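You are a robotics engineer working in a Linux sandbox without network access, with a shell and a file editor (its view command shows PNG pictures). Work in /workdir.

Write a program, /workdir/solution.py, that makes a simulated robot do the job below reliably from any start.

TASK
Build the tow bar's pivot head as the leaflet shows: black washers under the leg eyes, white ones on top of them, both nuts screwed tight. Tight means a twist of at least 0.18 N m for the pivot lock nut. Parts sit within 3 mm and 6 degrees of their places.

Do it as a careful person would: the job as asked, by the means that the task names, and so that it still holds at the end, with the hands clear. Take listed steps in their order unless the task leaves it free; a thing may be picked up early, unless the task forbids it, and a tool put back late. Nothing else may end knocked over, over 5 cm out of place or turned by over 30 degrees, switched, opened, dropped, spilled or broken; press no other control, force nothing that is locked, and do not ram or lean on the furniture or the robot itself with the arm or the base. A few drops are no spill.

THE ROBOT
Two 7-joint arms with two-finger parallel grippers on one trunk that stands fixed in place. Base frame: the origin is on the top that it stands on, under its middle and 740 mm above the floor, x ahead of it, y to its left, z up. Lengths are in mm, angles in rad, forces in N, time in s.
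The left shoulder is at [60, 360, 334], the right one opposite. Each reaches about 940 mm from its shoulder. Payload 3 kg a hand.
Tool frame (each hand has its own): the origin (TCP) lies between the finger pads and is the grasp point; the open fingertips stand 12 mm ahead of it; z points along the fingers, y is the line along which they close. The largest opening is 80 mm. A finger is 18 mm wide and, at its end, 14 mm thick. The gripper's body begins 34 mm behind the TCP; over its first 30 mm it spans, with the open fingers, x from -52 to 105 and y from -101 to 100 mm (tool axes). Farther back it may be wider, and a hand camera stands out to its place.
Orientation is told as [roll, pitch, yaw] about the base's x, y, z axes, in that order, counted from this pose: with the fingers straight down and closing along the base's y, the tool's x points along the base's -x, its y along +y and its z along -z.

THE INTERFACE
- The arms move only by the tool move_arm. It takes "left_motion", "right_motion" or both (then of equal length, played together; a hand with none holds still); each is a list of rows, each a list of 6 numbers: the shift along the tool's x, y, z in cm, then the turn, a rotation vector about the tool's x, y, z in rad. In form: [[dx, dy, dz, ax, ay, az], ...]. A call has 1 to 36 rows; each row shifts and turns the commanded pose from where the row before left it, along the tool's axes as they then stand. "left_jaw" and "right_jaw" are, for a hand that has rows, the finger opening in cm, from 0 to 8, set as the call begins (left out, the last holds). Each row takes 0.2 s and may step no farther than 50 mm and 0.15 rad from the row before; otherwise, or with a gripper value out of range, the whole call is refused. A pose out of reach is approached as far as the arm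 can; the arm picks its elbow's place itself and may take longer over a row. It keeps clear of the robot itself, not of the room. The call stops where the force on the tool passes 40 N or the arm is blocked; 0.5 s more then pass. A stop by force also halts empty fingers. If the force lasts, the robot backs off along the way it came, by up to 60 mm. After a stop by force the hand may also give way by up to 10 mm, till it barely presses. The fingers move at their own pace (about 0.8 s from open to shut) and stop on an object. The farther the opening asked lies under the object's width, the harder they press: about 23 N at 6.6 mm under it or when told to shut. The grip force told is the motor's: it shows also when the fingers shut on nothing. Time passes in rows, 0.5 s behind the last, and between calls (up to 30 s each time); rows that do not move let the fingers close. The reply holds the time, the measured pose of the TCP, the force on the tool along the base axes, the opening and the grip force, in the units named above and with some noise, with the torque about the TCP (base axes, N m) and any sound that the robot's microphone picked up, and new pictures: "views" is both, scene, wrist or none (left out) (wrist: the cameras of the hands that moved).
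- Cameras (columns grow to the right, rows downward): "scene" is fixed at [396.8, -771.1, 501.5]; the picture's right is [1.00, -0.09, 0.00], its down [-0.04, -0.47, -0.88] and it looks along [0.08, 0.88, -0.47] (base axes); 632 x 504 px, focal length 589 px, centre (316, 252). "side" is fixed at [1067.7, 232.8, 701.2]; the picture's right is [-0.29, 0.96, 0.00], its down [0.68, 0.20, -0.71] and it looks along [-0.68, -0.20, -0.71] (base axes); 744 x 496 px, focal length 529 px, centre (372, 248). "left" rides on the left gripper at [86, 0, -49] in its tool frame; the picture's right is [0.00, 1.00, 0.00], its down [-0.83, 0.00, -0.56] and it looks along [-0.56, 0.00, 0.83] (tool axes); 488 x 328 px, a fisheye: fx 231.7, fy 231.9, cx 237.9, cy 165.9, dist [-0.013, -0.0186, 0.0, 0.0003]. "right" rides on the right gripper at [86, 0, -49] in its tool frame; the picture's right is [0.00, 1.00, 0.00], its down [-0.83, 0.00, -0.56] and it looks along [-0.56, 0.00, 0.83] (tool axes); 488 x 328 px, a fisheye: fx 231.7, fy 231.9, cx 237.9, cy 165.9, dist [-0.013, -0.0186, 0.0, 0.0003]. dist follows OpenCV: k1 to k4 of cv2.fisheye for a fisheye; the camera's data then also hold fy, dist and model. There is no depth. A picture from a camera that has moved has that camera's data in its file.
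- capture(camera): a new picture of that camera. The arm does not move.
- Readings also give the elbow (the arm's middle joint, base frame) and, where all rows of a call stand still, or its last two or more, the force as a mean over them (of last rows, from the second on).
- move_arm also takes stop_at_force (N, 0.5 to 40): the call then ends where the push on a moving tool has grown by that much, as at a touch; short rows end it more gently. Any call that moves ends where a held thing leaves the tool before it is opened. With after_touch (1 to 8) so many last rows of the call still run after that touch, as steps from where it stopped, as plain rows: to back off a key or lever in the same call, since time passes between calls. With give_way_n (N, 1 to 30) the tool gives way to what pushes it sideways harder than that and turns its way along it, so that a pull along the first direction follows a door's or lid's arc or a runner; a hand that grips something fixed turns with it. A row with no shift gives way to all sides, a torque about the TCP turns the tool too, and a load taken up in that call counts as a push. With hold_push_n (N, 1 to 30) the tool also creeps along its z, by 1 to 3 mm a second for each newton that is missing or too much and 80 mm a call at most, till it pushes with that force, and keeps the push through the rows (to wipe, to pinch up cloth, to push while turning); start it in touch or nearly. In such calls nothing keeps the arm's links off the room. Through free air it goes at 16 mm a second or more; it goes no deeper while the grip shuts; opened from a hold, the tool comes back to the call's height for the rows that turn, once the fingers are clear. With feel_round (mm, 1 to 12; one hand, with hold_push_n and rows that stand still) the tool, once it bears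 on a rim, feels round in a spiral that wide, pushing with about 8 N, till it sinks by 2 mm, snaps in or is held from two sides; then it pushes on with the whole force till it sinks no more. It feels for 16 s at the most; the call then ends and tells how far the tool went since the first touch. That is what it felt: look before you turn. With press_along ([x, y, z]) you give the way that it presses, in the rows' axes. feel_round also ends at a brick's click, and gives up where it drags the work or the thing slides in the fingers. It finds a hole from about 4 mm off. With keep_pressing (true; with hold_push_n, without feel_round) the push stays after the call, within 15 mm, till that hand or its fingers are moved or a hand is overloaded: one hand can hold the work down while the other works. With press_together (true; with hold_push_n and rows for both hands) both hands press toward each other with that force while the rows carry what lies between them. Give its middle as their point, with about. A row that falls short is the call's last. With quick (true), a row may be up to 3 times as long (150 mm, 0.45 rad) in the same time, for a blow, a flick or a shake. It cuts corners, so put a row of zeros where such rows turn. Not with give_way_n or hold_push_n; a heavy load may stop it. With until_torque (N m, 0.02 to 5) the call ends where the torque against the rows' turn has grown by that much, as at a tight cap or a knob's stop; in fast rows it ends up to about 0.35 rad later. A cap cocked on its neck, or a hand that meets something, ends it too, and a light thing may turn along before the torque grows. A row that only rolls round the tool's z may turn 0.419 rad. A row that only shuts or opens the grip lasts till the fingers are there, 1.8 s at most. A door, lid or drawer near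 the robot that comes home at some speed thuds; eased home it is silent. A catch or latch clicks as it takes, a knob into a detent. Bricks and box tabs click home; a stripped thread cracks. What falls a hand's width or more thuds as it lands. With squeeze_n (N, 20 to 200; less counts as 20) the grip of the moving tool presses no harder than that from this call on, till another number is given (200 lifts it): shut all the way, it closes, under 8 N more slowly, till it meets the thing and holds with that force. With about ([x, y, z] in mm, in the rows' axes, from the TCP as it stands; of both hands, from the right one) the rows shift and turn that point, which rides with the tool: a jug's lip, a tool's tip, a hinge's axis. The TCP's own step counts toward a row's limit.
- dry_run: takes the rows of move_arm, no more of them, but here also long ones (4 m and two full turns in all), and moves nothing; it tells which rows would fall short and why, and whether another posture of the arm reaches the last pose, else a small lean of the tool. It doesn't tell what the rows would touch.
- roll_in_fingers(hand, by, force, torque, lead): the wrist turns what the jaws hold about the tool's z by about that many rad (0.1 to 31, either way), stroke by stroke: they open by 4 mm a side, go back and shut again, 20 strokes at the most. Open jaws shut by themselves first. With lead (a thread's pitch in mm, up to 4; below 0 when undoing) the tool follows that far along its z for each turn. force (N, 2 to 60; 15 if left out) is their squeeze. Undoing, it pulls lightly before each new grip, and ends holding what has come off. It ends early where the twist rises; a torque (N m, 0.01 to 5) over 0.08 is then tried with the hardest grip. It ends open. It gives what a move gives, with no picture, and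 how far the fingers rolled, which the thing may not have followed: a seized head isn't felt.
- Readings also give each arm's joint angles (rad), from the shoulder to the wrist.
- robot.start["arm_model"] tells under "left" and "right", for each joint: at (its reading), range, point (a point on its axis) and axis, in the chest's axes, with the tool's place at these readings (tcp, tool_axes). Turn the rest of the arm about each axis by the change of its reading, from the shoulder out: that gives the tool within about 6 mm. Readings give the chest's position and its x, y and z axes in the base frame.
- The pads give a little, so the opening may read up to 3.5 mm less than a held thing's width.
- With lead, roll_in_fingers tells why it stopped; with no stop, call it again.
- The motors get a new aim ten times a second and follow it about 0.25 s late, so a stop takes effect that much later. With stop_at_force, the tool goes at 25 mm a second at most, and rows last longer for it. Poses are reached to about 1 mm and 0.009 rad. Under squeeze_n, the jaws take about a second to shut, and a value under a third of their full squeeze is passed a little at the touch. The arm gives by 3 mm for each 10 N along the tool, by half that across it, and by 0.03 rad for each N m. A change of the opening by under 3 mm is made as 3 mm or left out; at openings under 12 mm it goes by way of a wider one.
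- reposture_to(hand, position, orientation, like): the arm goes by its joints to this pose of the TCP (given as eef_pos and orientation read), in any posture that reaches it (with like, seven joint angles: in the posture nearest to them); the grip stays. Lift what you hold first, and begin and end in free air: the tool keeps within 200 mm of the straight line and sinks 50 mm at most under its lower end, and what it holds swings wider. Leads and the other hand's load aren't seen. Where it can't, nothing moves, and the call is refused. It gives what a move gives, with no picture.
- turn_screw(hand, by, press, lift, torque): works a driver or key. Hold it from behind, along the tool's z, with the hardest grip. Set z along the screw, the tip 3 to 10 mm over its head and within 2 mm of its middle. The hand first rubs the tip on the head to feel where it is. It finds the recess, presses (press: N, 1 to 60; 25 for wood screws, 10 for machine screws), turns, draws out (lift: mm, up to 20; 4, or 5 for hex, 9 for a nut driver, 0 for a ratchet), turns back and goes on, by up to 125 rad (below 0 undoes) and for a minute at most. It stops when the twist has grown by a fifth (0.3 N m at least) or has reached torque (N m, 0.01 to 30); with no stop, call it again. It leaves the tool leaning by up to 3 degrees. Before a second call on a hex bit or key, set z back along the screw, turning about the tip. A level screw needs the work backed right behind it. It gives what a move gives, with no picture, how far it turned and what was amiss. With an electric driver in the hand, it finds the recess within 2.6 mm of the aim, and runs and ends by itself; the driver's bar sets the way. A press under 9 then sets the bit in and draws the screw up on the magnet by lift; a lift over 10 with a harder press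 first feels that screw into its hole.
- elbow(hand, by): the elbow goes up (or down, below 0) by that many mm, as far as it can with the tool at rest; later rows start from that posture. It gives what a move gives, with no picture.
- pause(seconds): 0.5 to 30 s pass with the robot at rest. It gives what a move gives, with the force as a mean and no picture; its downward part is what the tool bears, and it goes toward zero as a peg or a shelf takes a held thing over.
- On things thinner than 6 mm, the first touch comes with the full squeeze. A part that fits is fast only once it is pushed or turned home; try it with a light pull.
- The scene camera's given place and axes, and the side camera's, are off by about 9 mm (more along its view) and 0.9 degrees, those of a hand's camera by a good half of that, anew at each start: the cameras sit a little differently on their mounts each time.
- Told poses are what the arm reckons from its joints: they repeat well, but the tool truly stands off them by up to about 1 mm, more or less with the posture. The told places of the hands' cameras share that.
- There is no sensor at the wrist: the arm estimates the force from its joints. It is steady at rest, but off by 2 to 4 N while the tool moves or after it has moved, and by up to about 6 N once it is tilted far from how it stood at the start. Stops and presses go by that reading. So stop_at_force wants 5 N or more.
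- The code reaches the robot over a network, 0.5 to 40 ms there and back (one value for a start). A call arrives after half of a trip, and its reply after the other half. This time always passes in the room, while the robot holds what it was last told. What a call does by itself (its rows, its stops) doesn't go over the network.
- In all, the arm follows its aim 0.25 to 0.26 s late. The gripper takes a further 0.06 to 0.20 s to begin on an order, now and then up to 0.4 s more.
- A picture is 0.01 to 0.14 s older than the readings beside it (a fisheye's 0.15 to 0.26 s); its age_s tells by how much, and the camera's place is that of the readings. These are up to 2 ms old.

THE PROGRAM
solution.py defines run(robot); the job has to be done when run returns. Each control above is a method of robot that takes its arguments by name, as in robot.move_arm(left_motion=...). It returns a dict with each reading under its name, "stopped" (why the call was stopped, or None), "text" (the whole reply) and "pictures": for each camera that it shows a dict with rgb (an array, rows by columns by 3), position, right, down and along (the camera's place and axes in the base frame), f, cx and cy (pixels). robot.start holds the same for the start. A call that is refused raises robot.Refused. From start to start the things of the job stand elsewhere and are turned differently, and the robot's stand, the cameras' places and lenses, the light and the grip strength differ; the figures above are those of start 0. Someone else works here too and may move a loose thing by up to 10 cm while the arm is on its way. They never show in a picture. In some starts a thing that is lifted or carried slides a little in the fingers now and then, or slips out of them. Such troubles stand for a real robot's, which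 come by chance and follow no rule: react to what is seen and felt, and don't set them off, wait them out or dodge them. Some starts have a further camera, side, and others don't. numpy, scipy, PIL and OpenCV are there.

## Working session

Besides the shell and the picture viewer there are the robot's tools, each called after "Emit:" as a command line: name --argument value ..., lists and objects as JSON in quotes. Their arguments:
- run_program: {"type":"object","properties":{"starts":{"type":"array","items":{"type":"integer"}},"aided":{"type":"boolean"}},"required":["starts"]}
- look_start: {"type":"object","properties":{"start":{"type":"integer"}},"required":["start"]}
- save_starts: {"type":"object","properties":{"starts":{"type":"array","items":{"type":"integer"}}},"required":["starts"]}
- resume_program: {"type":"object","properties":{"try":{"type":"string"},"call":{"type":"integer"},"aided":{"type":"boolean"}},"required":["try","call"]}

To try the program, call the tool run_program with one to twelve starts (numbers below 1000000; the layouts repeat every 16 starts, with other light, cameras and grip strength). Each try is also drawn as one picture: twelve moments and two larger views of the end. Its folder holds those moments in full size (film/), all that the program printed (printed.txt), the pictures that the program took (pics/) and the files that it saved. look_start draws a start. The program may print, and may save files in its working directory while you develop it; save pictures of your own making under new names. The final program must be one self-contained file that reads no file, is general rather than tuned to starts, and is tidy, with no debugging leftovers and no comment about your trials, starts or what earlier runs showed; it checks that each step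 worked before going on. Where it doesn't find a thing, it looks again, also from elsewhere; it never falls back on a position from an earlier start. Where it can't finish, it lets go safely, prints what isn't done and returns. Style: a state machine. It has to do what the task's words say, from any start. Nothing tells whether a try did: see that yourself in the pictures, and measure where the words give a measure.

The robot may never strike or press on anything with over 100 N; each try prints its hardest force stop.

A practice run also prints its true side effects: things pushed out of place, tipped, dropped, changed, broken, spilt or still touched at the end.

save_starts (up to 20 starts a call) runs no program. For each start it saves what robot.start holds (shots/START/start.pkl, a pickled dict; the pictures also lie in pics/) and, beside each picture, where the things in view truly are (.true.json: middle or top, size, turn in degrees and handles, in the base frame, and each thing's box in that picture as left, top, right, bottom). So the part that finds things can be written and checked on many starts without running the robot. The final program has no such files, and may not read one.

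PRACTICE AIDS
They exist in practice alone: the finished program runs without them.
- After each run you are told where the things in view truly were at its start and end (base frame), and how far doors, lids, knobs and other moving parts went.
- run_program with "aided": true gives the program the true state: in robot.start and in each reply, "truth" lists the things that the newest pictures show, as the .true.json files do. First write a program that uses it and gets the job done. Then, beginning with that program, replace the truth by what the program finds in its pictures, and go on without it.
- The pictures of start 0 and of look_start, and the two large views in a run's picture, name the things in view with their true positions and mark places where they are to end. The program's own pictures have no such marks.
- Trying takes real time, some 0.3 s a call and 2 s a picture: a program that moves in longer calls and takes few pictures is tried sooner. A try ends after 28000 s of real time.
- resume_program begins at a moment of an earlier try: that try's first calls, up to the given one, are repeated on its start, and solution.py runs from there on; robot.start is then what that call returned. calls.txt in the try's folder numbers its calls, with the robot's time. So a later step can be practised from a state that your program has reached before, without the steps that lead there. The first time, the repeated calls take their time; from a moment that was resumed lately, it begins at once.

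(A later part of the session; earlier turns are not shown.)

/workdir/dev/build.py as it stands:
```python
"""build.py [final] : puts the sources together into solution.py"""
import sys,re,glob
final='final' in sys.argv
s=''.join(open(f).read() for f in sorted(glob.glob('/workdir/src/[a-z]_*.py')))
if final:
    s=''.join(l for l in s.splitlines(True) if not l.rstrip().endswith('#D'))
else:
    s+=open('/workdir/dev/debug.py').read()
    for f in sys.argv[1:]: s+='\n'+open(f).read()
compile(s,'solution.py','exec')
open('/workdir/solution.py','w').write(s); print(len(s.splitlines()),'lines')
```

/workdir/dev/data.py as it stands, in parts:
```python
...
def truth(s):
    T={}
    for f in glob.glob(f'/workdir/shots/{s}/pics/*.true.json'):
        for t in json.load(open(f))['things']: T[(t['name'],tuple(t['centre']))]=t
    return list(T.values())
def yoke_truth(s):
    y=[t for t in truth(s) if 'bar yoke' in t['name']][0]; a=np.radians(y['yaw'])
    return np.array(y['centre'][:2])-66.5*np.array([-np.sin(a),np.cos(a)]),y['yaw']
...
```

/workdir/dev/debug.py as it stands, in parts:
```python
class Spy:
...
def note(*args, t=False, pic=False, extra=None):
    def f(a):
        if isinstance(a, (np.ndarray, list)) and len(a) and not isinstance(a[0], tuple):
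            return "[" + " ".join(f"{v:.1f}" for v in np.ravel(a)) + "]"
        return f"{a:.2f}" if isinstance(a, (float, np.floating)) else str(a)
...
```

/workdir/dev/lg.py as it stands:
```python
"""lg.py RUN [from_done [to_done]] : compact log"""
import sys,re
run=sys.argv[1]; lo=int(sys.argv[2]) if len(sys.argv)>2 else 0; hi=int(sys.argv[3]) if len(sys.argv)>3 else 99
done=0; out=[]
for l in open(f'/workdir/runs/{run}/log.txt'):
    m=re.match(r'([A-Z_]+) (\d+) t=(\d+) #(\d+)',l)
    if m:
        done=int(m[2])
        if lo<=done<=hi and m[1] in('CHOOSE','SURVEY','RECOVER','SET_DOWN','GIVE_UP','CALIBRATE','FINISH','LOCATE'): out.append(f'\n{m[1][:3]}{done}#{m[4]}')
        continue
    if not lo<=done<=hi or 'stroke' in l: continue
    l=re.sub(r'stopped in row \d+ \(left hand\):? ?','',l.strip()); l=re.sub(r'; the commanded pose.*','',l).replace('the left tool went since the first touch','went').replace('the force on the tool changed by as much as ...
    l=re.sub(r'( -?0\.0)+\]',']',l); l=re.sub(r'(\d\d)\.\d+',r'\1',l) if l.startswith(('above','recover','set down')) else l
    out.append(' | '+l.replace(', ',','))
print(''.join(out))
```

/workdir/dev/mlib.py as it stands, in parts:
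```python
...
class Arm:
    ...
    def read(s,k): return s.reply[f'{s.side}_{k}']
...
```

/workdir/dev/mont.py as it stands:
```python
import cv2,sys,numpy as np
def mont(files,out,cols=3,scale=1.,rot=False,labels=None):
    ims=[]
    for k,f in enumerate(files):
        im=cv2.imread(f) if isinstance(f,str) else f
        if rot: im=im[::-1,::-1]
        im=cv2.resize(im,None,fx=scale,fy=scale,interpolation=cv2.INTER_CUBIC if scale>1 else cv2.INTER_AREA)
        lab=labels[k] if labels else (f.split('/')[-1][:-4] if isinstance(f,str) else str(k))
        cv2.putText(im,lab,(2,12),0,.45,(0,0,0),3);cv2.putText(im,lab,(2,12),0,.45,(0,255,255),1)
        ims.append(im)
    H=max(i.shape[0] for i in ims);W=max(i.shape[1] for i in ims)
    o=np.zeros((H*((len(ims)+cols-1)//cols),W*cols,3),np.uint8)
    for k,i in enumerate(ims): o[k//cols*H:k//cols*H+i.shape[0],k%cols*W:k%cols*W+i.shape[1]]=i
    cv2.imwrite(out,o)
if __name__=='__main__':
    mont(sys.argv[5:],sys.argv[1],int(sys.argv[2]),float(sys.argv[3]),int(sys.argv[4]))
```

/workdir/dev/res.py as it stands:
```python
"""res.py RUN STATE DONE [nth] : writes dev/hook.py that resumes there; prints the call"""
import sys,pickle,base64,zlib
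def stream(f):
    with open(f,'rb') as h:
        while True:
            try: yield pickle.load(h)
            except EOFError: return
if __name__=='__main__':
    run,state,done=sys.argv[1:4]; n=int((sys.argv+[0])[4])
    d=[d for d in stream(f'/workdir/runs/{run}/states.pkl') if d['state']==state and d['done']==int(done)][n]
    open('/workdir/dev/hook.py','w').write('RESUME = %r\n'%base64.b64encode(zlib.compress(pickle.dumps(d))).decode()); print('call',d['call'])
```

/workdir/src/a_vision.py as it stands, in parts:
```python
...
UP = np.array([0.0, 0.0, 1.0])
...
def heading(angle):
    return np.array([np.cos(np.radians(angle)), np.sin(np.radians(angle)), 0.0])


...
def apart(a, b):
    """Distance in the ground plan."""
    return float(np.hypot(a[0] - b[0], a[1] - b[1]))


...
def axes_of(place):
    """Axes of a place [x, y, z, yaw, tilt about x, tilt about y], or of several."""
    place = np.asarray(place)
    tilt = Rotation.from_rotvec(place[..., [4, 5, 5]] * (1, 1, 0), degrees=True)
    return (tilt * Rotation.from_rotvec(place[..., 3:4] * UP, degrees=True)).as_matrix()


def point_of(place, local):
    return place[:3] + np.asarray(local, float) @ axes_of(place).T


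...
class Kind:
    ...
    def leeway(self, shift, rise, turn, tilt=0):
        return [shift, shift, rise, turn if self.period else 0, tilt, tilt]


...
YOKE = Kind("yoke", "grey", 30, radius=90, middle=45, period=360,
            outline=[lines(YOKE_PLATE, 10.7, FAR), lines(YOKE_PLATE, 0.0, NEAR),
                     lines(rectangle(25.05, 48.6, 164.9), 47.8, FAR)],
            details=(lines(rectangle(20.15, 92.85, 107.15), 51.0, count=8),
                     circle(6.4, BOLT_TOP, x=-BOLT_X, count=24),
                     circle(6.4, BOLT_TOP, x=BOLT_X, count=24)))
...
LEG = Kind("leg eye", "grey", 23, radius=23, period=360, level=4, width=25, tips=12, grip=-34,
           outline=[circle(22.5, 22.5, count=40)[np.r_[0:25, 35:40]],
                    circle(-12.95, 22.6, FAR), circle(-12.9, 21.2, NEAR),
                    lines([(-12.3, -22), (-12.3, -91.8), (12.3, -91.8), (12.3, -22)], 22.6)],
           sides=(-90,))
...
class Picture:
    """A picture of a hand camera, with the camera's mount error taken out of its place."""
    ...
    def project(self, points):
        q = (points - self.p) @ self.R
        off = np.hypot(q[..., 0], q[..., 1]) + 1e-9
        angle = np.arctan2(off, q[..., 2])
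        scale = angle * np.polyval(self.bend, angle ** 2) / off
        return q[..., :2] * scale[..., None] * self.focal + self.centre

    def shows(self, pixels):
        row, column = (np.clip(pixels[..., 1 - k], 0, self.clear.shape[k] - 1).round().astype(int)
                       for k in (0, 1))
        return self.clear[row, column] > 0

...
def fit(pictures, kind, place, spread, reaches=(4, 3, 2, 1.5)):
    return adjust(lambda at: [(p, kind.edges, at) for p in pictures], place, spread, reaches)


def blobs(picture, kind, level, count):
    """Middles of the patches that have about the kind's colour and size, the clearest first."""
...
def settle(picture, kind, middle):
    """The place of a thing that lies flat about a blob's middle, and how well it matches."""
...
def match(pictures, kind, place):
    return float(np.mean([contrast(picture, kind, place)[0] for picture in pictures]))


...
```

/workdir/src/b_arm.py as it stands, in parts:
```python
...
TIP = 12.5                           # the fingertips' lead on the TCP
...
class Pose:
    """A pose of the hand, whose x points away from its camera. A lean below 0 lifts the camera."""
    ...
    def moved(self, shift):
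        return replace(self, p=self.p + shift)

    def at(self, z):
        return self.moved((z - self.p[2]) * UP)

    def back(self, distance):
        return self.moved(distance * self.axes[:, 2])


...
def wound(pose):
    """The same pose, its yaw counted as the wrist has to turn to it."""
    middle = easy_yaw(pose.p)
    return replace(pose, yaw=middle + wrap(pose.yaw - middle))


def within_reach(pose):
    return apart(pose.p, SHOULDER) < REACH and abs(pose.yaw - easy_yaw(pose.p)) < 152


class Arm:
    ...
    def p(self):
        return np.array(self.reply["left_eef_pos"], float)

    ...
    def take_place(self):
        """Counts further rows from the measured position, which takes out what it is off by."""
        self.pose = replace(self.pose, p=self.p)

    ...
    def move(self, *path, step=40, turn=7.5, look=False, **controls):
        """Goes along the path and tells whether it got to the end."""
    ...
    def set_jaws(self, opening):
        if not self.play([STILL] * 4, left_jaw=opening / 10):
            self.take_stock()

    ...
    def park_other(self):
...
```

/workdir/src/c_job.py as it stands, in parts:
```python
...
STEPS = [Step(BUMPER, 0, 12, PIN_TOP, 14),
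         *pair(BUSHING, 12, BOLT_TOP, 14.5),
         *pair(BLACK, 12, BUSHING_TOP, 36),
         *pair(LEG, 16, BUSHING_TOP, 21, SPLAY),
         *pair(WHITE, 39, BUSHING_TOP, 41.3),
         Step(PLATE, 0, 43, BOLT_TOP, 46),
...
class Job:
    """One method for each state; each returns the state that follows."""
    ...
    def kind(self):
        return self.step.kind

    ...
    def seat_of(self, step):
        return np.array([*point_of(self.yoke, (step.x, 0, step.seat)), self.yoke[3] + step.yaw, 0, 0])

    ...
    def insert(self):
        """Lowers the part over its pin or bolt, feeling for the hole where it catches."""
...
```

View /workdir/tmp/m.png

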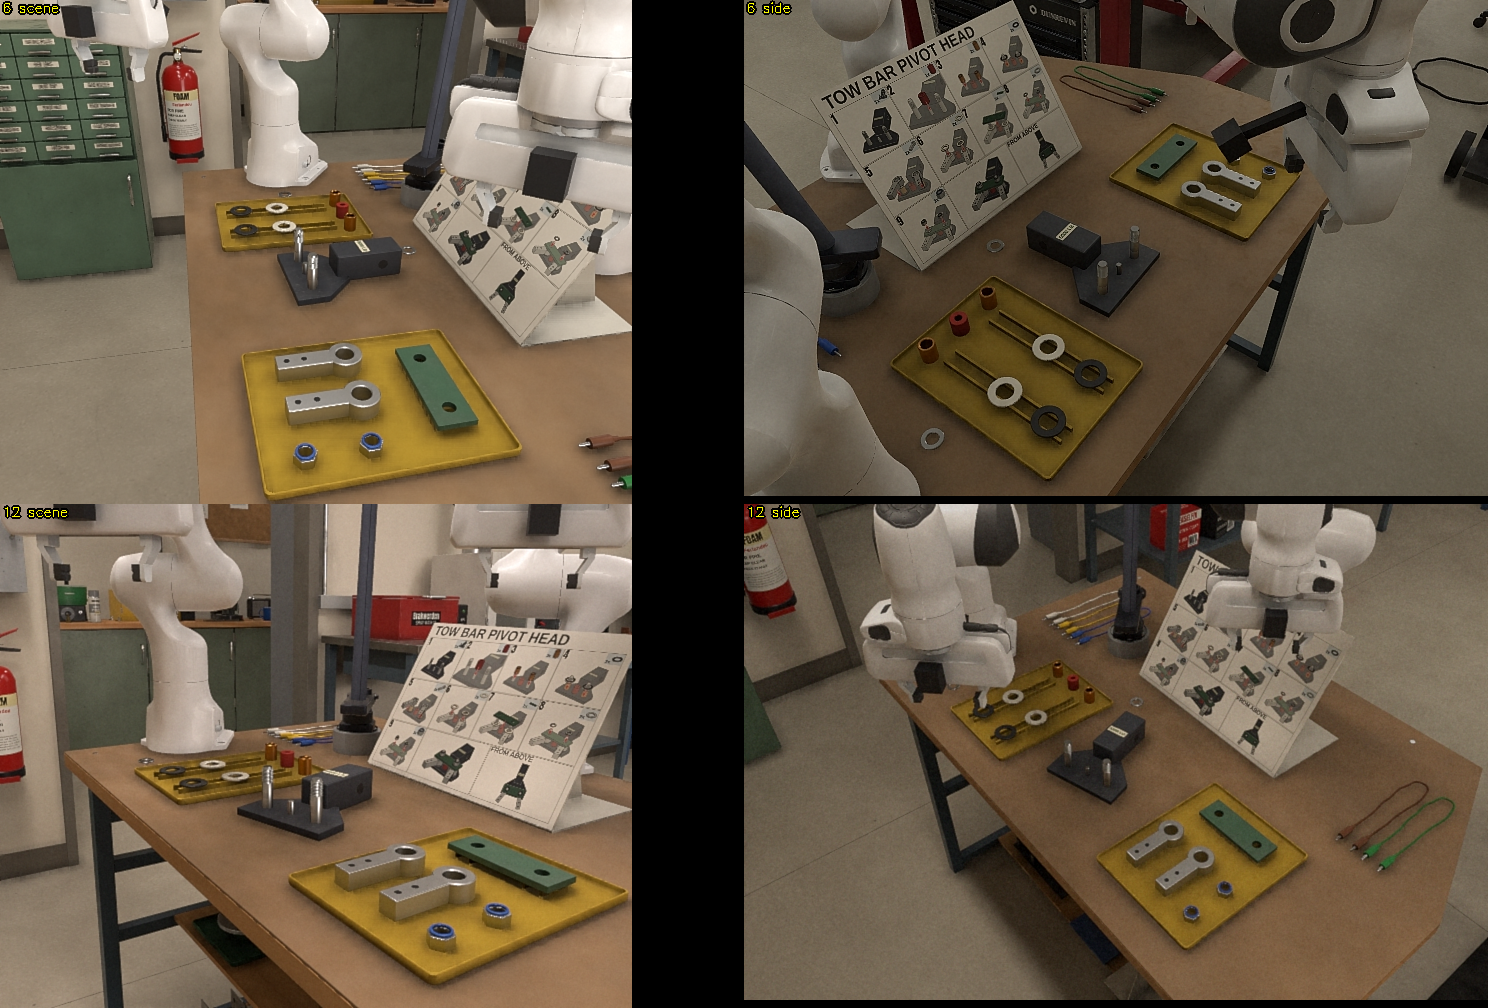

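```bash
cd /workdir; cat > dev/e9.py <<'EOF'
import re
def run(robot):
    robot = Spy(robot); job = Job(robot); arm = job.arm
    arm.park_other(); arm.set_jaws(40)
    base = np.array([60, -360, 0.])
    def ok(pose):
        rows = arm.rows([pose.back(60), pose], 250, 45)
        return "fall short" not in robot.dry_run(left_motion=rows)["text"]
    for off in (0, 30, -30, 60, -60, 120, -120, 150, -150, 180):
        yaw = 45 + off
        start = wound(Pose(base + 260 * heading(45) + 150 * UP, yaw))
        if not within_reach(start): note(off, "out of wrist range"); continue
        arm.take_place(); arm.move(arm.pose.at(200), start.at(200), start)
        out = []
        for lean in (-45, -35, -20, 0, 12, 22):
            lo, hi = 85., 245.
            for _ in range(6):
                r = (lo + hi) / 2
                pose = Pose(base + r * heading(45), start.yaw, lean)
                pose = pose.moved(pose.axes @ (9 * np.sign(lean), 0, TIP))
                if ok(pose): hi = r
                else: lo = r
            out.append(hi)
        note(off, start.yaw, out)
EOF
python3 dev/build.py dev/e9.py
```

```text
1351 lines
```

Emit:
run_program --starts '[6]'

```text
start 6: the program ran to its end; ended at 53 s after 300 calls; force stops 0; side effects: none; picture: runs/027_start6/film.png
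truly, at the start (base frame, mm): tow bar yoke middle [374.0, 8.0, 37.0], turned 48.0 degrees; pivot bushing middle [134.0, -148.0, 20.0], turned 45.0 degrees; black thrust washer middle [290.0, -283.0, 15.0], turned 45.0 degrees; leg eye middle [614.0, 110.0, 16.0], turned 45.0 degrees; white thrust washer middle [237.0, -230.0, 15.0], turned 45.0 degrees; pivot bolt washer middle [142.0, -276.0, 2.0], turned 73.0 degrees; pivot bushing middle [219.0, -64.0, 20.0], turned 45.0 degrees; black thrust washer middle [354.0, -219.0, 15.0], turned 45.0 degrees; leg eye middle [668.0, 164.0, 16.0], turned 45.0 degrees; white thrust washer middle [301.0, -166.0, 15.0], turned 45.0 degrees; pivot bolt washer middle [231.0, 68.0, 2.0], turned -83.0 degrees; leg bumper middle [177.0, -106.0, 18.0], turned 45.0 degrees; yoke top plate middle [569.0, 251.0, 17.0], turned 45.0 degrees; pivot lock nut middle [749.0, 176.0, 12.0], turned 45.0 degrees; pivot lock nut middle [696.0, 229.0, 12.0], turned 45.0 degrees; brown bullet plug middle [546.0, 443.0, 7.0], turned -135.0 degrees
truly, at the end (base frame, mm): tow bar yoke middle [374.0, 8.0, 37.0], turned 48.0 degrees; pivot bushing middle [134.0, -148.0, 20.0], turned 45.0 degrees; black thrust washer middle [290.0, -283.0, 15.0], turned 45.0 degrees; leg eye middle [614.0, 110.0, 16.0], turned 45.0 degrees; white thrust washer middle [237.0, -230.0, 15.0], turned 45.0 degrees; pivot bolt washer middle [142.0, -276.0, 2.0], turned 73.0 degrees; pivot bushing middle [219.0, -64.0, 20.0], turned 45.0 degrees; black thrust washer middle [354.0, -219.0, 15.0], turned 45.0 degrees; leg eye middle [668.0, 164.0, 16.0], turned 45.0 degrees; white thrust washer middle [301.0, -166.0, 15.0], turned 45.0 degrees; pivot bolt washer middle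 [231.0, 68.0, 2.0], turned -83.0 degrees; leg bumper middle [177.0, -106.0, 18.0], turned 45.0 degrees; yoke top plate middle [569.0, 251.0, 17.0], turned 45.0 degrees; pivot lock nut middle [749.0, 176.0, 12.0], turned 45.0 degrees; pivot lock nut middle [696.0, 229.0, 12.0], turned 45.0 degrees; pivot washer tray middle [255.0, -184.0, 7.0], turned 45.0 degrees
```

```bash
cd /workdir; cat runs/027_start6/log.txt | cut -c1-190 
```

```text
  key left joints allow a turn about the tool's z of [3.7 -1.9]
0 out of wrist range
30 out of wrist range
  key left hand would fall short row 2 (row 2: the arm would meet the robot's body; short by 20.0 mm and 0.0 rad; no clear posture reaches the last pose from here; it does with the tool turn
-30 15.00 [137.5 152.5 177.5 195.0 205.0 225.0]
60 -255.00 [155.0 165.0 182.5 195.0 207.5 220.0]
-60 -15.00 [152.5 165.0 180.0 192.5 205.0 220.0]
120 -195.00 [235.0 230.0 220.0 195.0 190.0 177.5]
-120 -75.00 [240.0 235.0 217.5 192.5 190.0 180.0]
150 -165.00 [245.0 245.0 212.5 157.5 155.0 142.5]
-150 -105.00 [245.0 240.0 192.5 157.5 155.0 142.5]
180 -135.00 [245.0 245.0 215.0 157.5 152.5 140.0]
```

```bash
cd /workdir; grep -H -E "leant|SHORT|passed its limit|blocked" runs/01[59]*/log.txt | cut -c6-150 | head -40; grep -n -B3 -A6 "leant" runs/019_start30/log.txt | cut -c1-250; sed -n '385,392p' runs/019_start30/calls.txt | tr '\n' ';'; awk '$1>385 && $1<450' runs/019_start30/calls.txt | awk '{print $4}' | uniq -c | tr '\n' ';'
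```

```text
015_start0/log.txt:SHORT [6.7 5.2 -2.8] 0.05 {'hold_push_n': 8, 'feel_round': 3}
015_start4/log.txt:SHORT [0.1 -0.2 3.5] 0.00 {}
015_start4/log.txt:  !! 460 move_arm stopped in row 1 (left hand): the force on the tool passed its limit at 40 N (the readings are from after th
015_start4/log.txt:  recover [360.5 -107.5 12.3] 36.30 stopped in row 1 (left hand): the force on the tool passed its limit at 40 N (the readings
019_start19/log.txt:SHORT [-2.3 5.3 2.7] 0.02 {}
019_start22/log.txt:  !! 432 move_arm stopped in row 10 (left hand): the force on the tool passed its limit at 40 N (the readings are from after 
019_start22/log.txt:  down [0.4 0.7 -0.1] stopped in row 10 (left hand): the force on the tool passed its limit at 40 N (the readings are from af
019_start22/log.txt:SHORT [-72.7 -59.2 1.0] 0.01 {}
019_start23/log.txt:SHORT [3.2 3.8 1.4] 0.00 {}
019_start26/log.txt:  key the left forearm leant on something, up to 10 N 
019_start26/log.txt:SHORT [-0.4 0.6 67.8] 0.00 {}
019_start30/log.txt:  key the left upper arm leant on something, up to 6 N 
019_start30/log.txt:SHORT [14.6 6.1 88.0] 0.19 {}
019_start30/log.txt:SHORT [-0.2 0.3 5.0] 0.02 {}
227-INSPECT 10 t=550 #385
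228-  key left hand would fall short row 2, 3 (row 2: the arm would meet the robot's body; short by 21.0 mm and 0.017 rad; another posture of the arm reaches the last pose)
229-  key left hand out of reach, approached as far as the arm can row 5 (row 5: the arm would meet the robot's body; short by 6.0 mm and 0.07 rad)
230:  key the left upper arm leant on something, up to 6 N 
231-SHORT [14.6 6.1 88.0] 0.19 {}
232-  flat [70.3 -120.2 -0.9 0.0 0.0 0.0] 0.96 0.83 pic106
233-GRASP 10 t=571 #434
234-  above [71.0 -120.5 12.5] -240.00 0 moved [-0.6 -0.3 0.0 0.0 0.0 0.0] 0.91 pic107
235-  down [1.1 -0.0 -0.8] stopped in row 11 (left hand): the force on the tool changed by as much as was asked; the commanded pose now lies on the row's line, as far along as the tool got [0.1 3.0 2.2]
236-  gripped 28.80 33.00 [0.5 1.0 -12.1 -120.3 -0.2 -0.1]
385 549.5 s move_arm;386 550.4 s dry_run;387 550.5 s dry_run;388 550.5 s dry_run;389 550.5 s dry_run;390 550.6 s dry_run;391 550.6 s dry_run;392 550.6 s dry_run;     11 dry_run;      2 move_arm;     33 dry_run;      1 move_arm;      1 dry_run;      1 move_arm;      1 dry_run;      8 move_arm;      1 dry_run;      5 move_arm;
```

```bash
cd /workdir; python3 dev/build.py >/dev/null; cat > dev/off.py <<'EOF'
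"""offline access to a run's pictures"""
import sys,glob,json,pickle,types,numpy as np,cv2
sys.path.insert(0,'/workdir/dev')
from data import truth, overlay
from res import stream
from mont import mont
def load():
    src=''.join(open(f).read() for f in sorted(glob.glob('/workdir/src/[a-z]_*.py')))
    src=''.join(l for l in src.splitlines(True) if not l.rstrip().endswith('#D'))
    V=types.ModuleType('V'); sys.modules['V']=V; exec(compile(src,'V','exec'),V.__dict__); return V
V=load()
def files(run): return sorted(glob.glob(f'/workdir/runs/{run}/pics/*_left.png'),key=lambda f:int(f.split('/')[-1].split('_')[0]))
def shot(f):
    d=json.load(open(f[:-3]+'json')); d['rgb']=cv2.imread(f)[...,::-1].copy(); return d
def states(run): return list(stream(f'/workdir/runs/{run}/states.pkl'))
class Run:
    def __init__(s,run):
        s.run=run; s.files=files(run); s.states=states(run); s.first=[d for d in s.states if d['state']=='CHOOSE'][0]
        s.mount,s.bench,s.yoke=s.first['mount'],s.first['bench'],s.first['yoke']; s.layout=int(run.split('start')[1])%16
    def pic(s,n): return V.Picture(shot(s.files[n]),s.mount,s.bench)
    def true(s,word): return [t for t in truth(s.layout) if word in t['name']]
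EOF
cat > tmp/w1.py <<'EOF'
import sys; sys.path.insert(0,'/workdir/dev')
from off import *
ims=[];L=[]
for run in sorted(glob.glob('/workdir/runs/019*')):
    R=Run(run.split('/')[-1]); pics=[R.pic(n) for n in range(1,11)]
    leads=[(sh*g,p,k) for k,pic in enumerate(pics) for m in V.blobs(pic,V.WASHER,0,4) for p,sh,g in [V.settle(pic,V.WASHER,m)]]
    T=[np.array(t['centre']) for t in R.true('bolt washer')]
    print(R.run,[ (t.astype(int).tolist(),[round(s,2) for s,p,k in sorted(leads,key=lambda l:-l[0]) if V.apart(p,t)<15][:4]) for t in T],
      'false',[(round(s,2),int(p[0]),int(p[1])) for s,p,k in sorted(leads,key=lambda l:-l[0]) if min(V.apart(p,t) for t in T)>15][:4])
    if R.layout==2:
        for t in T:
            for pic in pics:
                uv=pic.project(t)
                if pic.shows(uv) and np.linalg.norm(pic.p-t)<420:
                    c=uv.astype(int); im=cv2.getRectSubPix(pic.rgb,(50,50),tuple(map(float,uv))); ims.append(np.clip(im*1.3,0,255).astype(np.uint8)[...,::-1].copy()); L.append(str(int(t[0])))
mont(ims,'/workdir/tmp/m.png',6,3.5,True,L)
EOF
python3 tmp/w1.py
```

```text
019_start17 [([90, -173, 10], [0.08, 0.03]), ([492, -138, 2], [0.58, 0.58, 0.47, 0.39])] false [(0.36, 760, 171), (0.24, 758, 193), (0.22, 703, 227), (0.16, 701, 231)]
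019_start18 [([380, -301, 10], [0.23, 0.07, 0.05, 0.03]), ([465, -145, 2], [0.41, 0.39, 0.35, 0.34])] false [(0.28, 757, 191), (0.24, 759, 170), (0.22, 700, 230), (0.17, 703, 225)]
019_start19 [([360, -316, 2], [0.59, 0.51, 0.49, 0.39]), ([332, -101, 9], [0.37, 0.36, 0.28, 0.24])] false [(0.31, 759, 170), (0.29, 705, 227), (0.24, 754, 174), (0.24, 758, 192)]
019_start22 [([142, -276, 2], [0.56, 0.49, 0.4, 0.35]), ([231, 68, 2], [0.67, 0.54, 0.37, 0.34])] false [(0.37, 704, 226), (0.36, 761, 170), (0.29, 757, 193), (0.27, 756, 175)]
019_start23 [([529, -148, 2], [0.67, 0.51, 0.37, 0.15]), ([337, -122, 12], [0.61, 0.42, 0.36, 0.31])] false [(0.31, 759, 171), (0.28, 755, 176), (0.22, 756, 193), (0.14, -10, -109)]
019_start26 [([216, -352, 6], [0.9, 0.53, 0.31]), ([207, 34, 2], [0.74, 0.53, 0.51, 0.46])] false [(0.33, 672, 206), (0.32, 729, 150), (0.28, 664, 210), (0.28, 720, 154)]
019_start28 [([195, -379, 2], [0.44, 0.37, 0.37, 0.27]), ([209, 39, 2], [0.57, 0.52, 0.44, 0.37])] false [(0.34, 757, 175), (0.31, 758, 191), (0.25, 760, 169), (0.25, 705, 225)]
019_start30 [([71, -120, 2], [0.7, 0.36, 0.3]), ([453, -149, 2], [0.58, 0.53, 0.49, 0.39])] false [(0.32, 755, 175), (0.32, 760, 170), (0.27, 700, 230), (0.25, 755, 190)]
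```

View /workdir/tmp/m.png

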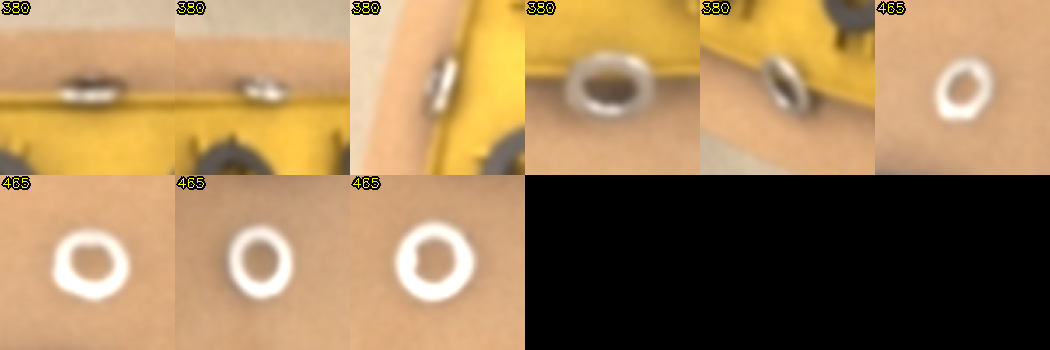

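```bash
cd /workdir; cat > tmp/w2.py <<'EOF'
import sys; sys.path.insert(0,'/workdir/dev')
from off import *
from data import yoke_truth
for s in range(16):
    o,a=yoke_truth(s); y=np.array([*o,0,a,0,0]); out=[]
    J=V.Job.__new__(V.Job); J.yoke=y
    legs=np.vstack([V.point_of(J.seat_of(st),V.LEG.hull) for st in V.STEPS if st.kind is V.LEG])
    yk=V.point_of(y,V.YOKE.hull)
    for t in truth(s):
        if 'bolt washer' in t['name']:
            c=np.array(t['centre'],float); l=(c-y[:3])@V.axes_of(y)
            out.append(f"({c[0]:.0f},{c[1]:.0f},{c[2]:.0f}) uv({(c[0]+c[1])/2**.5:.0f},{(c[1]-c[0])/2**.5:.0f}) yk({l[0]:.0f},{l[1]:.0f}) leg{np.hypot(*(legs-c)[:,:2].T).min():.0f} yoke{np.hypot(*(yk-c)[:,:2].T).min():.0f} rb{V.apart(c,(60,-360)):.0f} m{V.apart(c,(0,0)):.0f}")
    print(s,f'yoke uv({(o[0]+o[1])/2**.5:.0f},{(o[1]-o[0])/2**.5:.0f}) {a:.0f}',*out,sep=' | ')
EOF
python3 tmp/w2.py; python3 dev/lg.py 019_start18 10 11 | cut -c1-420 | head -5
```

```text
0 | yoke uv(310,-316) 45 | (388,-278,2) uv(78,-471) yk(-233,-155) leg164 yoke200 rb338 m477 | (304,-35,2) uv(190,-240) yk(-120,76) leg84 yoke68 rb406 m306
1 | yoke uv(278,-339) 42 | (90,-173,10) uv(-59,-186) yk(-344,136) leg305 yoke291 rb189 m195 | (492,-138,2) uv(250,-445) yk(-22,-107) leg45 yoke75 rb486 m511
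2 | yoke uv(299,-351) 47 | (380,-301,10) uv(56,-482) yk(-248,-122) leg168 yoke194 rb325 m485 | (465,-145,2) uv(226,-431) yk(-76,-78) leg8 yoke47 rb459 m487
3 | yoke uv(287,-334) 40 | (360,-316,2) uv(31,-478) yk(-242,-166) leg178 yoke215 rb303 m479 | (332,-101,9) uv(163,-306) yk(-126,16) leg59 yoke47 rb376 m347
4 | yoke uv(298,-343) 45 | (587,-78,2) uv(360,-470) yk(62,-127) leg37 yoke95 rb598 m592 | (360,-107,2) uv(179,-330) yk(-119,13) leg51 yoke41 rb392 m376
5 | yoke uv(238,-322) 44 | (459,-199,2) uv(184,-465) yk(-51,-144) leg55 yoke112 rb430 m500 | (250,-153,6) uv(69,-285) yk(-170,35) leg106 yoke93 rb281 m293
6 | yoke uv(274,-325) 48 | (142,-276,2) uv(-95,-296) yk(-366,49) leg302 yoke290 rb117 m310 | (231,68,2) uv(211,-115) yk(-51,213) leg191 yoke57 rb461 m241
7 | yoke uv(288,-331) 51 | (529,-148,2) uv(269,-479) yk(-34,-145) leg63 yoke113 rb515 m549 | (337,-122,12) uv(152,-325) yk(-135,20) leg69 yoke57 rb365 m358
8 | yoke uv(288,-332) 48 | (47,-156,2) uv(-77,-144) yk(-355,207) leg350 yoke334 rb204 m163 | (235,86,2) uv(227,-105) yk(-50,229) leg207 yoke70 rb479 m250
9 | yoke uv(222,-323) 44 | (493,-175,2) uv(225,-472) yk(6,-149) leg83 yoke117 rb471 m523 | (410,-200,2) uv(148,-431) yk(-71,-109) leg20 yoke77 rb385 m456
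10 | yoke uv(232,-327) 43 | (216,-352,6) uv(-96,-402) yk(-326,-86) leg242 yoke255 rb156 m413 | (207,34,2) uv(170,-122) yk(-69,202) leg181 yoke61 rb421 m210
11 | yoke uv(291,-335) 39 | (293,-368,2) uv(-53,-467) yk(-329,-168) leg258 yoke287 rb233 m470 | (506,-114,2) uv(277,-438) yk(-3,-104) leg61 yoke72 rb509 m519
12 | yoke uv(298,-345) 61 | (195,-379,2) uv(-130,-406) yk(-428,59) leg364 yoke352 rb136 m426 | (209,39,2) uv(175,-120) yk(-56,249) leg227 yoke91 rb426 m213
13 | yoke uv(307,-332) 44 | (245,-391,2) uv(-103,-450) yk(-408,-125) leg327 yoke344 rb188 m461 | (269,81,2) uv(247,-133) yk(-63,198) leg177 yoke54 rb488 m281
14 | yoke uv(310,-316) 45 | (71,-120,2) uv(-35,-135) yk(-345,181) leg327 yoke312 rb240 m139 | (453,-149,2) uv(215,-426) yk(-95,-110) leg28 yoke83 rb446 m477
15 | yoke uv(310,-316) 45 | (239,-394,2) uv(-110,-448) yk(-420,-131) leg339 yoke357 rb182 m461 | (463,-145,2) uv(225,-430) yk(-86,-114) leg29 yoke84 rb457 m485

CHO10#307 | bolt washer [(0.28,757,191),(0.24,760,171),(0.23,379,-301),(0.22,701,231)] | flat [751.0 177.0 8.1] 0.55 0.19 pic81 | leaning [750.4 176.8 11.9 0.0 18.4 9.5] 0.53 0.27 | flat [741.0 175.1 1.0] 0.52 0.17 pic83 | leaning [748.6 176.7 14.6 0.0 -14.8 -8.3] 0.47 0.36
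CHO10#315 | bolt washer [(0.23,379,-301),(0.22,701,231),(0.17,704,226),(0.1,740,172)] | flat [376.0 -301.7 1.2] 0.42 0.51 pic85 | leaning [378.8 -301.2 10.1 0.0 29.3 29.8] 0.86 0.90 | above [383 -305 18] -224 0 moved [-0.2 -0.1] 0.62 pic86 | down [-0.2 -0.2 0.6] None [2.0 0.3 1.1] | gripped 28.80 30.60 [6.0 -0.2 -9.1 -135.5 0.3 -41.6]
SET10#326 | key left hand would fall short row 5,6,7 (row 5: the arm is stretched; short by 4.0 mm and 0.14 rad; another posture of the arm reaches the last pose) | set down [656 -29] [658 -28 15] -41 4.75 touch | flat [656.5 -30.4 0.1] 1.00 0.53 pic89 | above [656 -30 12] 45 0 moved [0.1] 0.91 pic90 | down [-0.4 -1.0] touch | gripped 28.60 30.20 [0.6 0.3 -12.5 -44.8 -0.3 0.3] | in hand [1.2 0.2 -12.4 0.0 -0.3 0.1] m
CHO11#366 | bolt washer [(0.22,701,231),(0.17,704,226),(0.1,740,172),(0.06,655,94)] | flat [690.2 223.7 1.7] 0.52 0.12 pic95 | leaning [694.1 228.4 12.3 0.0 -12.6 0.5] 0.48 0.33 | flat [696.2 222.6 4.0] 0.45 0.23 pic97 | leaning [694.5 228.1 13.0 0.0 3.2 -19.3] 0.49 0.39
```

```bash
cd /workdir; grep -n -A22 "^GRASP 10" runs/019_start22/log.txt | cut -c1-230 | head -26; python3 dev/lg.py 019_start22 4 4 | cut -c1-800; grep -h -E "tight|  on |twist" runs/019_start19/log.txt | tr '\n' '|'; grep -h leaning runs/019*/log.txt | awk '$8>0.55' | cut -c1-70
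```

```text
258:GRASP 10 t=608 #423
259-  above [232.0 69.0 12.5] -225.00 0 moved [-0.2 -0.5 0.0 0.0 0.0 0.0] 0.91 pic113
260-  key stops so far 1, the hardest at 40 N
261-  !! 432 move_arm stopped in row 10 (left hand): the force on the tool passed its limit at 40 N (the readings are from after the stop); the commanded pose is now the measured one
262-  down [0.4 0.7 -0.1] stopped in row 10 (left hand): the force on the tool passed its limit at 40 N (the readings are from after the stop); the commanded pose is now the measured one [-1.5 -1.3 2.0]
263-  gripped 28.10 28.20 [-0.4 0.6 -13.4 -135.0 -0.1 0.3]
264-CARRY 10 t=629 #435
265-  in hand [-0.3 0.1 -13.2 0.0 -0.6 -0.6] moved [0.1 0.1 0.2 0.0 -0.6 -0.9] 0.87 0.48 pic114
266-  yoke [-0.5 -1.3 -0.2] 0.71
267-INSERT 10 t=634 #437
268-  lowered 56.11 True [-1.8 -1.4 1.8] [0.0 0.4]
269-RECOVER 10 t=639 #440
270-  recover [453.8 -2.0 69.3] 15.80 stopped in row 10 (left hand): the force on the tool changed by as much as was asked; the commanded pose now lies on the row's line, as far along as the tool got
271-  looked about pic116
272-CHOOSE 10 t=646 #446
273-bolt washer [(0.05, 455, 23), (0.03, 325, -36), (0.03, 254, 66)]
274-INSPECT 10 t=646 #446
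275-  flat [457.1 27.7 6.5 0.0 0.0 0.0] 0.25 0.11 pic118
276-  leaning [456.2 22.8 0.7 0.0 -6.3 -9.1] 0.20 0.18
277-INSPECT 10 t=650 #450
278-  flat [445.4 25.7 3.9 0.0 0.0 0.0] 0.16 0.09 pic120
279-  leaning [457.2 27.7 -3.0 0.0 35.8 -24.0] 0.20 0.12
280-CHOOSE 10 t=656 #454

CHO4#145 | black thrust washer [(0.49,354,-217),(0.43,353,-218),(0.43,354,-219),(0.25,353,-220)] | flat [354.2 -218.6 12.0] 0.80 0.81 pic45 | above [354 -218 25] -195 0 moved [-0.8 0.1] 0.68 pic46 | down [0.4 -0.3 0.6] None [-0.4 -1.3 1.4] | gripped 44.90 27.90 [0.4 -0.3 -13.0 -165.1 -0.2 0.1] | !! 158 move_arm the held thing left the tool
REC4#158 | recover [359 -198 96] 12 the held thing left the tool | looked about pic48
CHO4#164 | black thrust washer [(0.09,334,-221),(0.09,334,-221),(0.09,335,-221),(0.09,335,-221)] | flat [336.7 -219.9 13.9] 0.37 0.21 pic50 | leaning [333.0 -222.1 11.3 0.0 14.3 -13.5] 0.73 0.49 | above [328 -226 19] -133 0 moved [-0.1 0.1] 0.56 pic51 | down [0.3 -0.6 5.4] touch
REC4#176 | recover [329 -227 25] 57 touch | looked about pic53
CHO4#182 | black thrust washer [(0.32,331,-223),(0.32,331,-223),(0.31,331,-223),(0.31,331,-223)] | flat [331.4 -223.3 13.5] 0.43 0.19 pic55 | leaning [331.7 -222.9 8.2 0.0 13.3 -14.0] 0.59 0.38 | flat [334.6 -223.5 6.0] 0.31 0.46 pic57 | leaning [333.4 -222.4 10.5 0.0 13.2 -14.8] 0.81 0.54 | above [328 -226 19] -138 0 moved [-1.4 -0.7] 0.52 pic58 | down [0.2 0.4 6.0] touch
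REC4#196 | recover [327 -226 25] 57 touch | looked about pic60
CHO4#202 | black thrust washer [(0.33,332,-223),(0.33,332,-223),(0.32,332,-223),(0.32,332,-223)] | flat [331.2 -222.4 3.5] 0.30 0.18 pic62 | leaning [331.8 -222.5 9.0 0.0 14.2 -12.2] 0.60 0.41 | above [327 -227 17] -130 0 moved [-0.3 -0.8] 0.50 pic63 | down [0.3 -0.1 7.4] touch
REC4#214 | recover [327 -228 24] 57 touch | looked about pic65
CHO4#220 | black thrust washer [(0.31,332,-223),(0.31,332,-223),(0.3,332,-223),(0.3,332,-223)] | flat [332.6 -222.4 5.7] 0.37 0.19 pic67 | leaning [332.6 -222.4 9.2 0.0 13.8 -14.6] 0.62 0.43 | above [328 -226 17] -136 0 moved [-1.5 -0.9] 0.35 pic68 | flat [330.4 -224.2 4.7] 0.31 0.33 pic70 | leaning [330.5 -224.0 6.8 0.0 15.1 -16.8] 0.59 0.41 | flat [334.2 -222.6 8.3] 0.33 0.50 pic72 | leaning [333.2 -222.2 10.4 0.0 13.3 -14.3] 0.79 0.55 | above [328 -226 18] -137 0 moved [-0.9 -0.3] 0.51 pic73 | down [0.1 -0.0 -0.2] None [-0.6 0.3 0.3] | gripped 44.90 28.50 [-6.0 -0.1 -8.3 137.0 -0.2 19.5]
SET4#241 | set down [461 -204] [459 -206 14] 19 4.75 touch | flat [463.2 -203.3 -0.1] 0.91 0.93 pic76 | above [463 -203 12] -150 0 moved [0.1 -0.1] 0.90 pic77 | down [-0.3 -0.2 0.2] None [-0.2 -1.1 0.4] | gripped 44.60 28.30 [-0.4 -0.1 -12.7 149.8 -0.0 -0.1] | in hand [0.8 -0.4 -12.4 0.0 -0.3 -0.6] moved [1.2 -0.4 0.3 0.0 -0.3 -0.5] 0.66 0.36 pic78 | yoke [0.2 0.9 0.2] 0.89 | lowered 29.67 False [-0.9 -1.3 -0.1] [-0.3 -0.5] | yoke [-0.3 -0.8 -0.1] 0.75 pic80 | seated [-0.0 0.5 1.5 0.0 2.8 -3.0] 0.62 0.24
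  tight 15 0.23 23.80 23.20 25.20 55.75|    on 0.24 24.00|    on 0.17 24.60|    on 0.18 25.10|  twist 0.27|  tight 13 0.22 25.10 23.20 25.00 56.83|    on 0.21 25.40|    on 0.19 25.70|    on 0.19 25.90|  twist 0.22|  leaning [330.6 -204.3 12.5 0.0 -0.0 2.5] 0.65 0.82
  leaning [378.8 -301.2 10.1 0.0 29.3 29.8] 0.86 0.90
  leaning [748.2 173.2 11.9 0.0 5.0 16.1] 0.56 0.27
  leaning [354.8 -219.6 13.3 0.0 1.3 3.1] 0.60 0.90
  leaning [332.9 -100.5 8.8 0.0 -20.6 28.7] 0.93 0.99
  leaning [333.0 -222.1 11.3 0.0 14.3 -13.5] 0.73 0.49
  leaning [331.7 -222.9 8.2 0.0 13.3 -14.0] 0.59 0.38
  leaning [333.4 -222.4 10.5 0.0 13.2 -14.8] 0.81 0.54
  leaning [331.8 -222.5 9.0 0.0 14.2 -12.2] 0.60 0.41
  leaning [332.6 -222.4 9.2 0.0 13.8 -14.6] 0.62 0.43
  leaning [330.5 -224.0 6.8 0.0 15.1 -16.8] 0.59 0.41
  leaning [333.2 -222.2 10.4 0.0 13.3 -14.3] 0.79 0.55
  leaning [747.8 175.7 10.2 0.0 13.0 8.3] 0.56 0.29
  leaning [695.8 230.7 10.3 0.0 -15.8 5.3] 0.57 0.22
  leaning [749.1 176.9 13.5 0.0 -5.7 -11.8] 0.59 0.18
  leaning [332.1 -197.3 15.0 0.0 -4.8 -0.2] 0.69 0.85
  leaning [353.7 -219.9 14.3 0.0 -0.9 2.9] 0.56 0.89
  leaning [698.9 230.4 10.4 0.0 13.1 -1.8] 0.56 0.35
  leaning [695.4 232.5 7.5 0.0 10.5 -5.7] 0.57 0.20
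  leaning [748.8 179.8 7.8 0.0 12.5 -3.5] 0.56 0.23
  leaning [747.3 176.9 10.2 0.0 -9.4 8.5] 0.57 0.19
  leaning [750.3 177.4 15.1 0.0 15.7 8.5] 0.60 0.28
  leaning [693.3 228.3 10.2 0.0 -16.2 -6.3] 0.56 0.26
  leaning [353.9 -220.1 13.5 0.0 -2.3 2.1] 0.63 0.84
```

```bash
cd /workdir; cat > tmp/v1.py <<'EOF'
import sys; sys.path.insert(0,'/workdir/dev')
from off import *
from collections import defaultdict
T=defaultdict(list)
def judge(pics,kind,guess):
    p,s=V.fit(pics,kind,guess,kind.leeway(2,0,3),(4,3,2,1.5)); return p,s,V.match(pics,kind,p)
for run in sorted(glob.glob('/workdir/runs/019*')):
    R=Run(run.split('/')[-1]); F=[f for f in stream(run+'/fits.pkl') if f['who']=='verify']
    J=V.Job.__new__(V.Job)
    for k,(fy,fp) in enumerate(zip(F[::2],F[1::2])):
        if fy['share']<.3: continue
        pics=[R.pic(n) for n,*_ in fp['pics']]; J.yoke=fy['place']; st=V.STEPS[k]; seat=J.seat_of(st)
        p,s,m=judge(pics,st.kind,seat)
        up=seat.copy(); up[2]=st.entry if st.entry-st.seat<10 else st.seat+4; _,s2,m2=judge(pics,st.kind,up)
        T[st.kind.name,'seat'].append((s,m,s+m-s2-m2,p[3]-seat[3] if st.kind.period else V.apart(p,seat)))
        T['yoke',k>8].append((fy['share'],0,0,0))
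        nxt=[x for x in V.STEPS[k+1:] if x.x==st.x or x.x==0][:1]
        for x in nxt:
            _,s,m=judge(pics,x.kind,J.seat_of(x)); T[x.kind.name,'absent'].append((s,m,0,0))
for k in sorted(T,key=str):
    a=np.array(T[k]); q=a[:,0]+a[:,1]
    print(k,len(a),'share %.2f-%.2f match %.2f-%.2f sum %.2f-%.2f'%(a[:,0].min(),a[:,0].max(),a[:,1].min(),a[:,1].max(),q.min(),q.max()),'vs up %.2f..%.2f off %.1f..%.1f'%(a[:,2].min(),a[:,2].max(),a[:,3].min(),a[:,3].max()) if k[1]=='seat' else '')
EOF
python3 tmp/v1.py; grep -h -A3 "^INSERT 1[23]" runs/019*/log.txt runs/01[5678]*/log.txt | grep -E "lowered|felt" | cut -c1-22 | tr '\n' '|'
```

```text
('black thrust washer', 'absent') 16 share 0.26-0.36 match 0.19-0.26 sum 0.46-0.61 
('black thrust washer', 'seat') 15 share 0.54-0.69 match 0.23-0.27 sum 0.78-0.94 vs up 0.04..0.25 off 0.1..1.4
('bolt washer', 'seat') 6 share 0.59-0.68 match 0.34-0.46 sum 0.95-1.12 vs up 0.15..0.30 off 0.4..0.8
('bushing', 'seat') 16 share 0.46-0.66 match 0.22-0.41 sum 0.74-0.98 vs up -0.03..0.23 off 0.2..0.8
('leg eye', 'absent') 15 share 0.13-0.25 match 0.11-0.17 sum 0.26-0.38 
('leg eye', 'seat') 13 share 0.38-0.51 match 0.34-0.40 sum 0.72-0.89 vs up -0.08..0.16 off -3.5..2.9
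('lock nut', 'absent') 6 share 0.27-0.40 match -0.02-0.04 sum 0.28-0.39 
('lock nut', 'seat') 3 share 0.58-0.64 match 0.60-0.63 sum 1.18-1.26 vs up 0.09..0.45 off 0.6..1.0
('red bumper', 'seat') 8 share 0.80-0.88 match 0.43-0.57 sum 1.26-1.46 vs up 0.41..0.64 off 0.2..0.6
('top plate', 'absent') 19 share 0.23-0.42 match 0.00-0.00 sum 0.23-0.42 
('top plate', 'seat') 5 share 0.66-0.77 match 0.47-0.57 sum 1.21-1.29 vs up 0.41..0.52 off -0.2..0.4
('white thrust washer', 'absent') 13 share 0.35-0.51 match 0.30-0.52 sum 0.74-0.98 
('white thrust washer', 'seat') 11 share 0.45-0.55 match 0.53-0.68 sum 1.02-1.23 vs up -0.23..0.05 off 0.4..1.5
('yoke', False) 63 share 0.63-0.97 match 0.00-0.00 sum 0.63-0.97 
('yoke', True) 14 share 0.59-0.88 match 0.00-0.00 sum 0.59-0.88 
  lowered 65.85 True [|  lowered 66.03 True [|  lowered 72.26 True [|  felt 65.86 [1.3 1.7]|  lowered 65.86 True [|  lowered 68.13 True [|
```

```bash
cd /workdir; sed -i 's/kind.leeway(2,0,3),(4,3,2,1.5)/kind.leeway(1.5,1,3,2),(4,3,2,1.5)/' tmp/v1.py; sed -i 's/T\[st.kind.name,.seat.\].append((s,m,s+m-s2-m2,/T[st.kind.name,"seat"].append((s,m,p[2]-seat[2],/' tmp/v1.py; python3 tmp/v1.py; python3 - <<'EOF'
import pickle,numpy as np
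s=pickle.load(open('/workdir/shots/0/start.pkl','rb')); m=s['arm_model']['left']
print(np.round(m['point']).tolist(), m['tcp'])
EOF
```

```text
('black thrust washer', 'absent') 16 share 0.24-0.37 match 0.20-0.27 sum 0.44-0.62 
('black thrust washer', 'seat') 15 share 0.56-0.74 match 0.23-0.27 sum 0.80-1.00 vs up 0.22..0.89 off 0.1..1.4
('bolt washer', 'seat') 6 share 0.59-0.68 match 0.35-0.46 sum 0.97-1.11 vs up -0.81..0.58 off 0.2..0.8
('bushing', 'seat') 16 share 0.47-0.69 match 0.24-0.48 sum 0.76-1.04 vs up -0.50..0.60 off 0.1..0.8
('leg eye', 'absent') 15 share 0.13-0.25 match 0.11-0.16 sum 0.26-0.38 
('leg eye', 'seat') 13 share 0.57-0.81 match 0.39-0.56 sum 0.96-1.32 vs up 0.24..1.55 off -2.7..2.0
('lock nut', 'absent') 6 share 0.27-0.40 match -0.03-0.02 sum 0.28-0.42 
('lock nut', 'seat') 3 share 0.57-0.66 match 0.60-0.63 sum 1.16-1.28 vs up -0.77..-0.11 off 0.2..0.8
('red bumper', 'seat') 8 share 0.83-0.90 match 0.42-0.58 sum 1.30-1.45 vs up -0.43..0.47 off 0.3..0.8
('top plate', 'absent') 19 share 0.26-0.49 match -0.00-0.00 sum 0.26-0.49 
('top plate', 'seat') 5 share 0.64-0.82 match 0.51-0.58 sum 1.15-1.40 vs up -0.87..-0.04 off -0.3..0.6
('white thrust washer', 'absent') 13 share 0.37-0.58 match 0.26-0.54 sum 0.75-0.99 
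('white thrust washer', 'seat') 11 share 0.54-0.69 match 0.58-0.73 sum 1.14-1.42 vs up 0.52..2.01 off 0.7..1.5
('yoke', False) 63 share 0.63-0.97 match 0.00-0.00 sum 0.63-0.97 
('yoke', True) 14 share 0.59-0.88 match 0.00-0.00 sum 0.59-0.88 
[[60.0, 360.0, 0.0], [60.0, 360.0, 0.0], [41.0, 361.0, 316.0], [123.0, 352.0, 320.0], [499.0, 308.0, 218.0], [499.0, 308.0, 218.0], [587.0, 298.0, 111.0]] [586.8, 298.4, 10.7]
```

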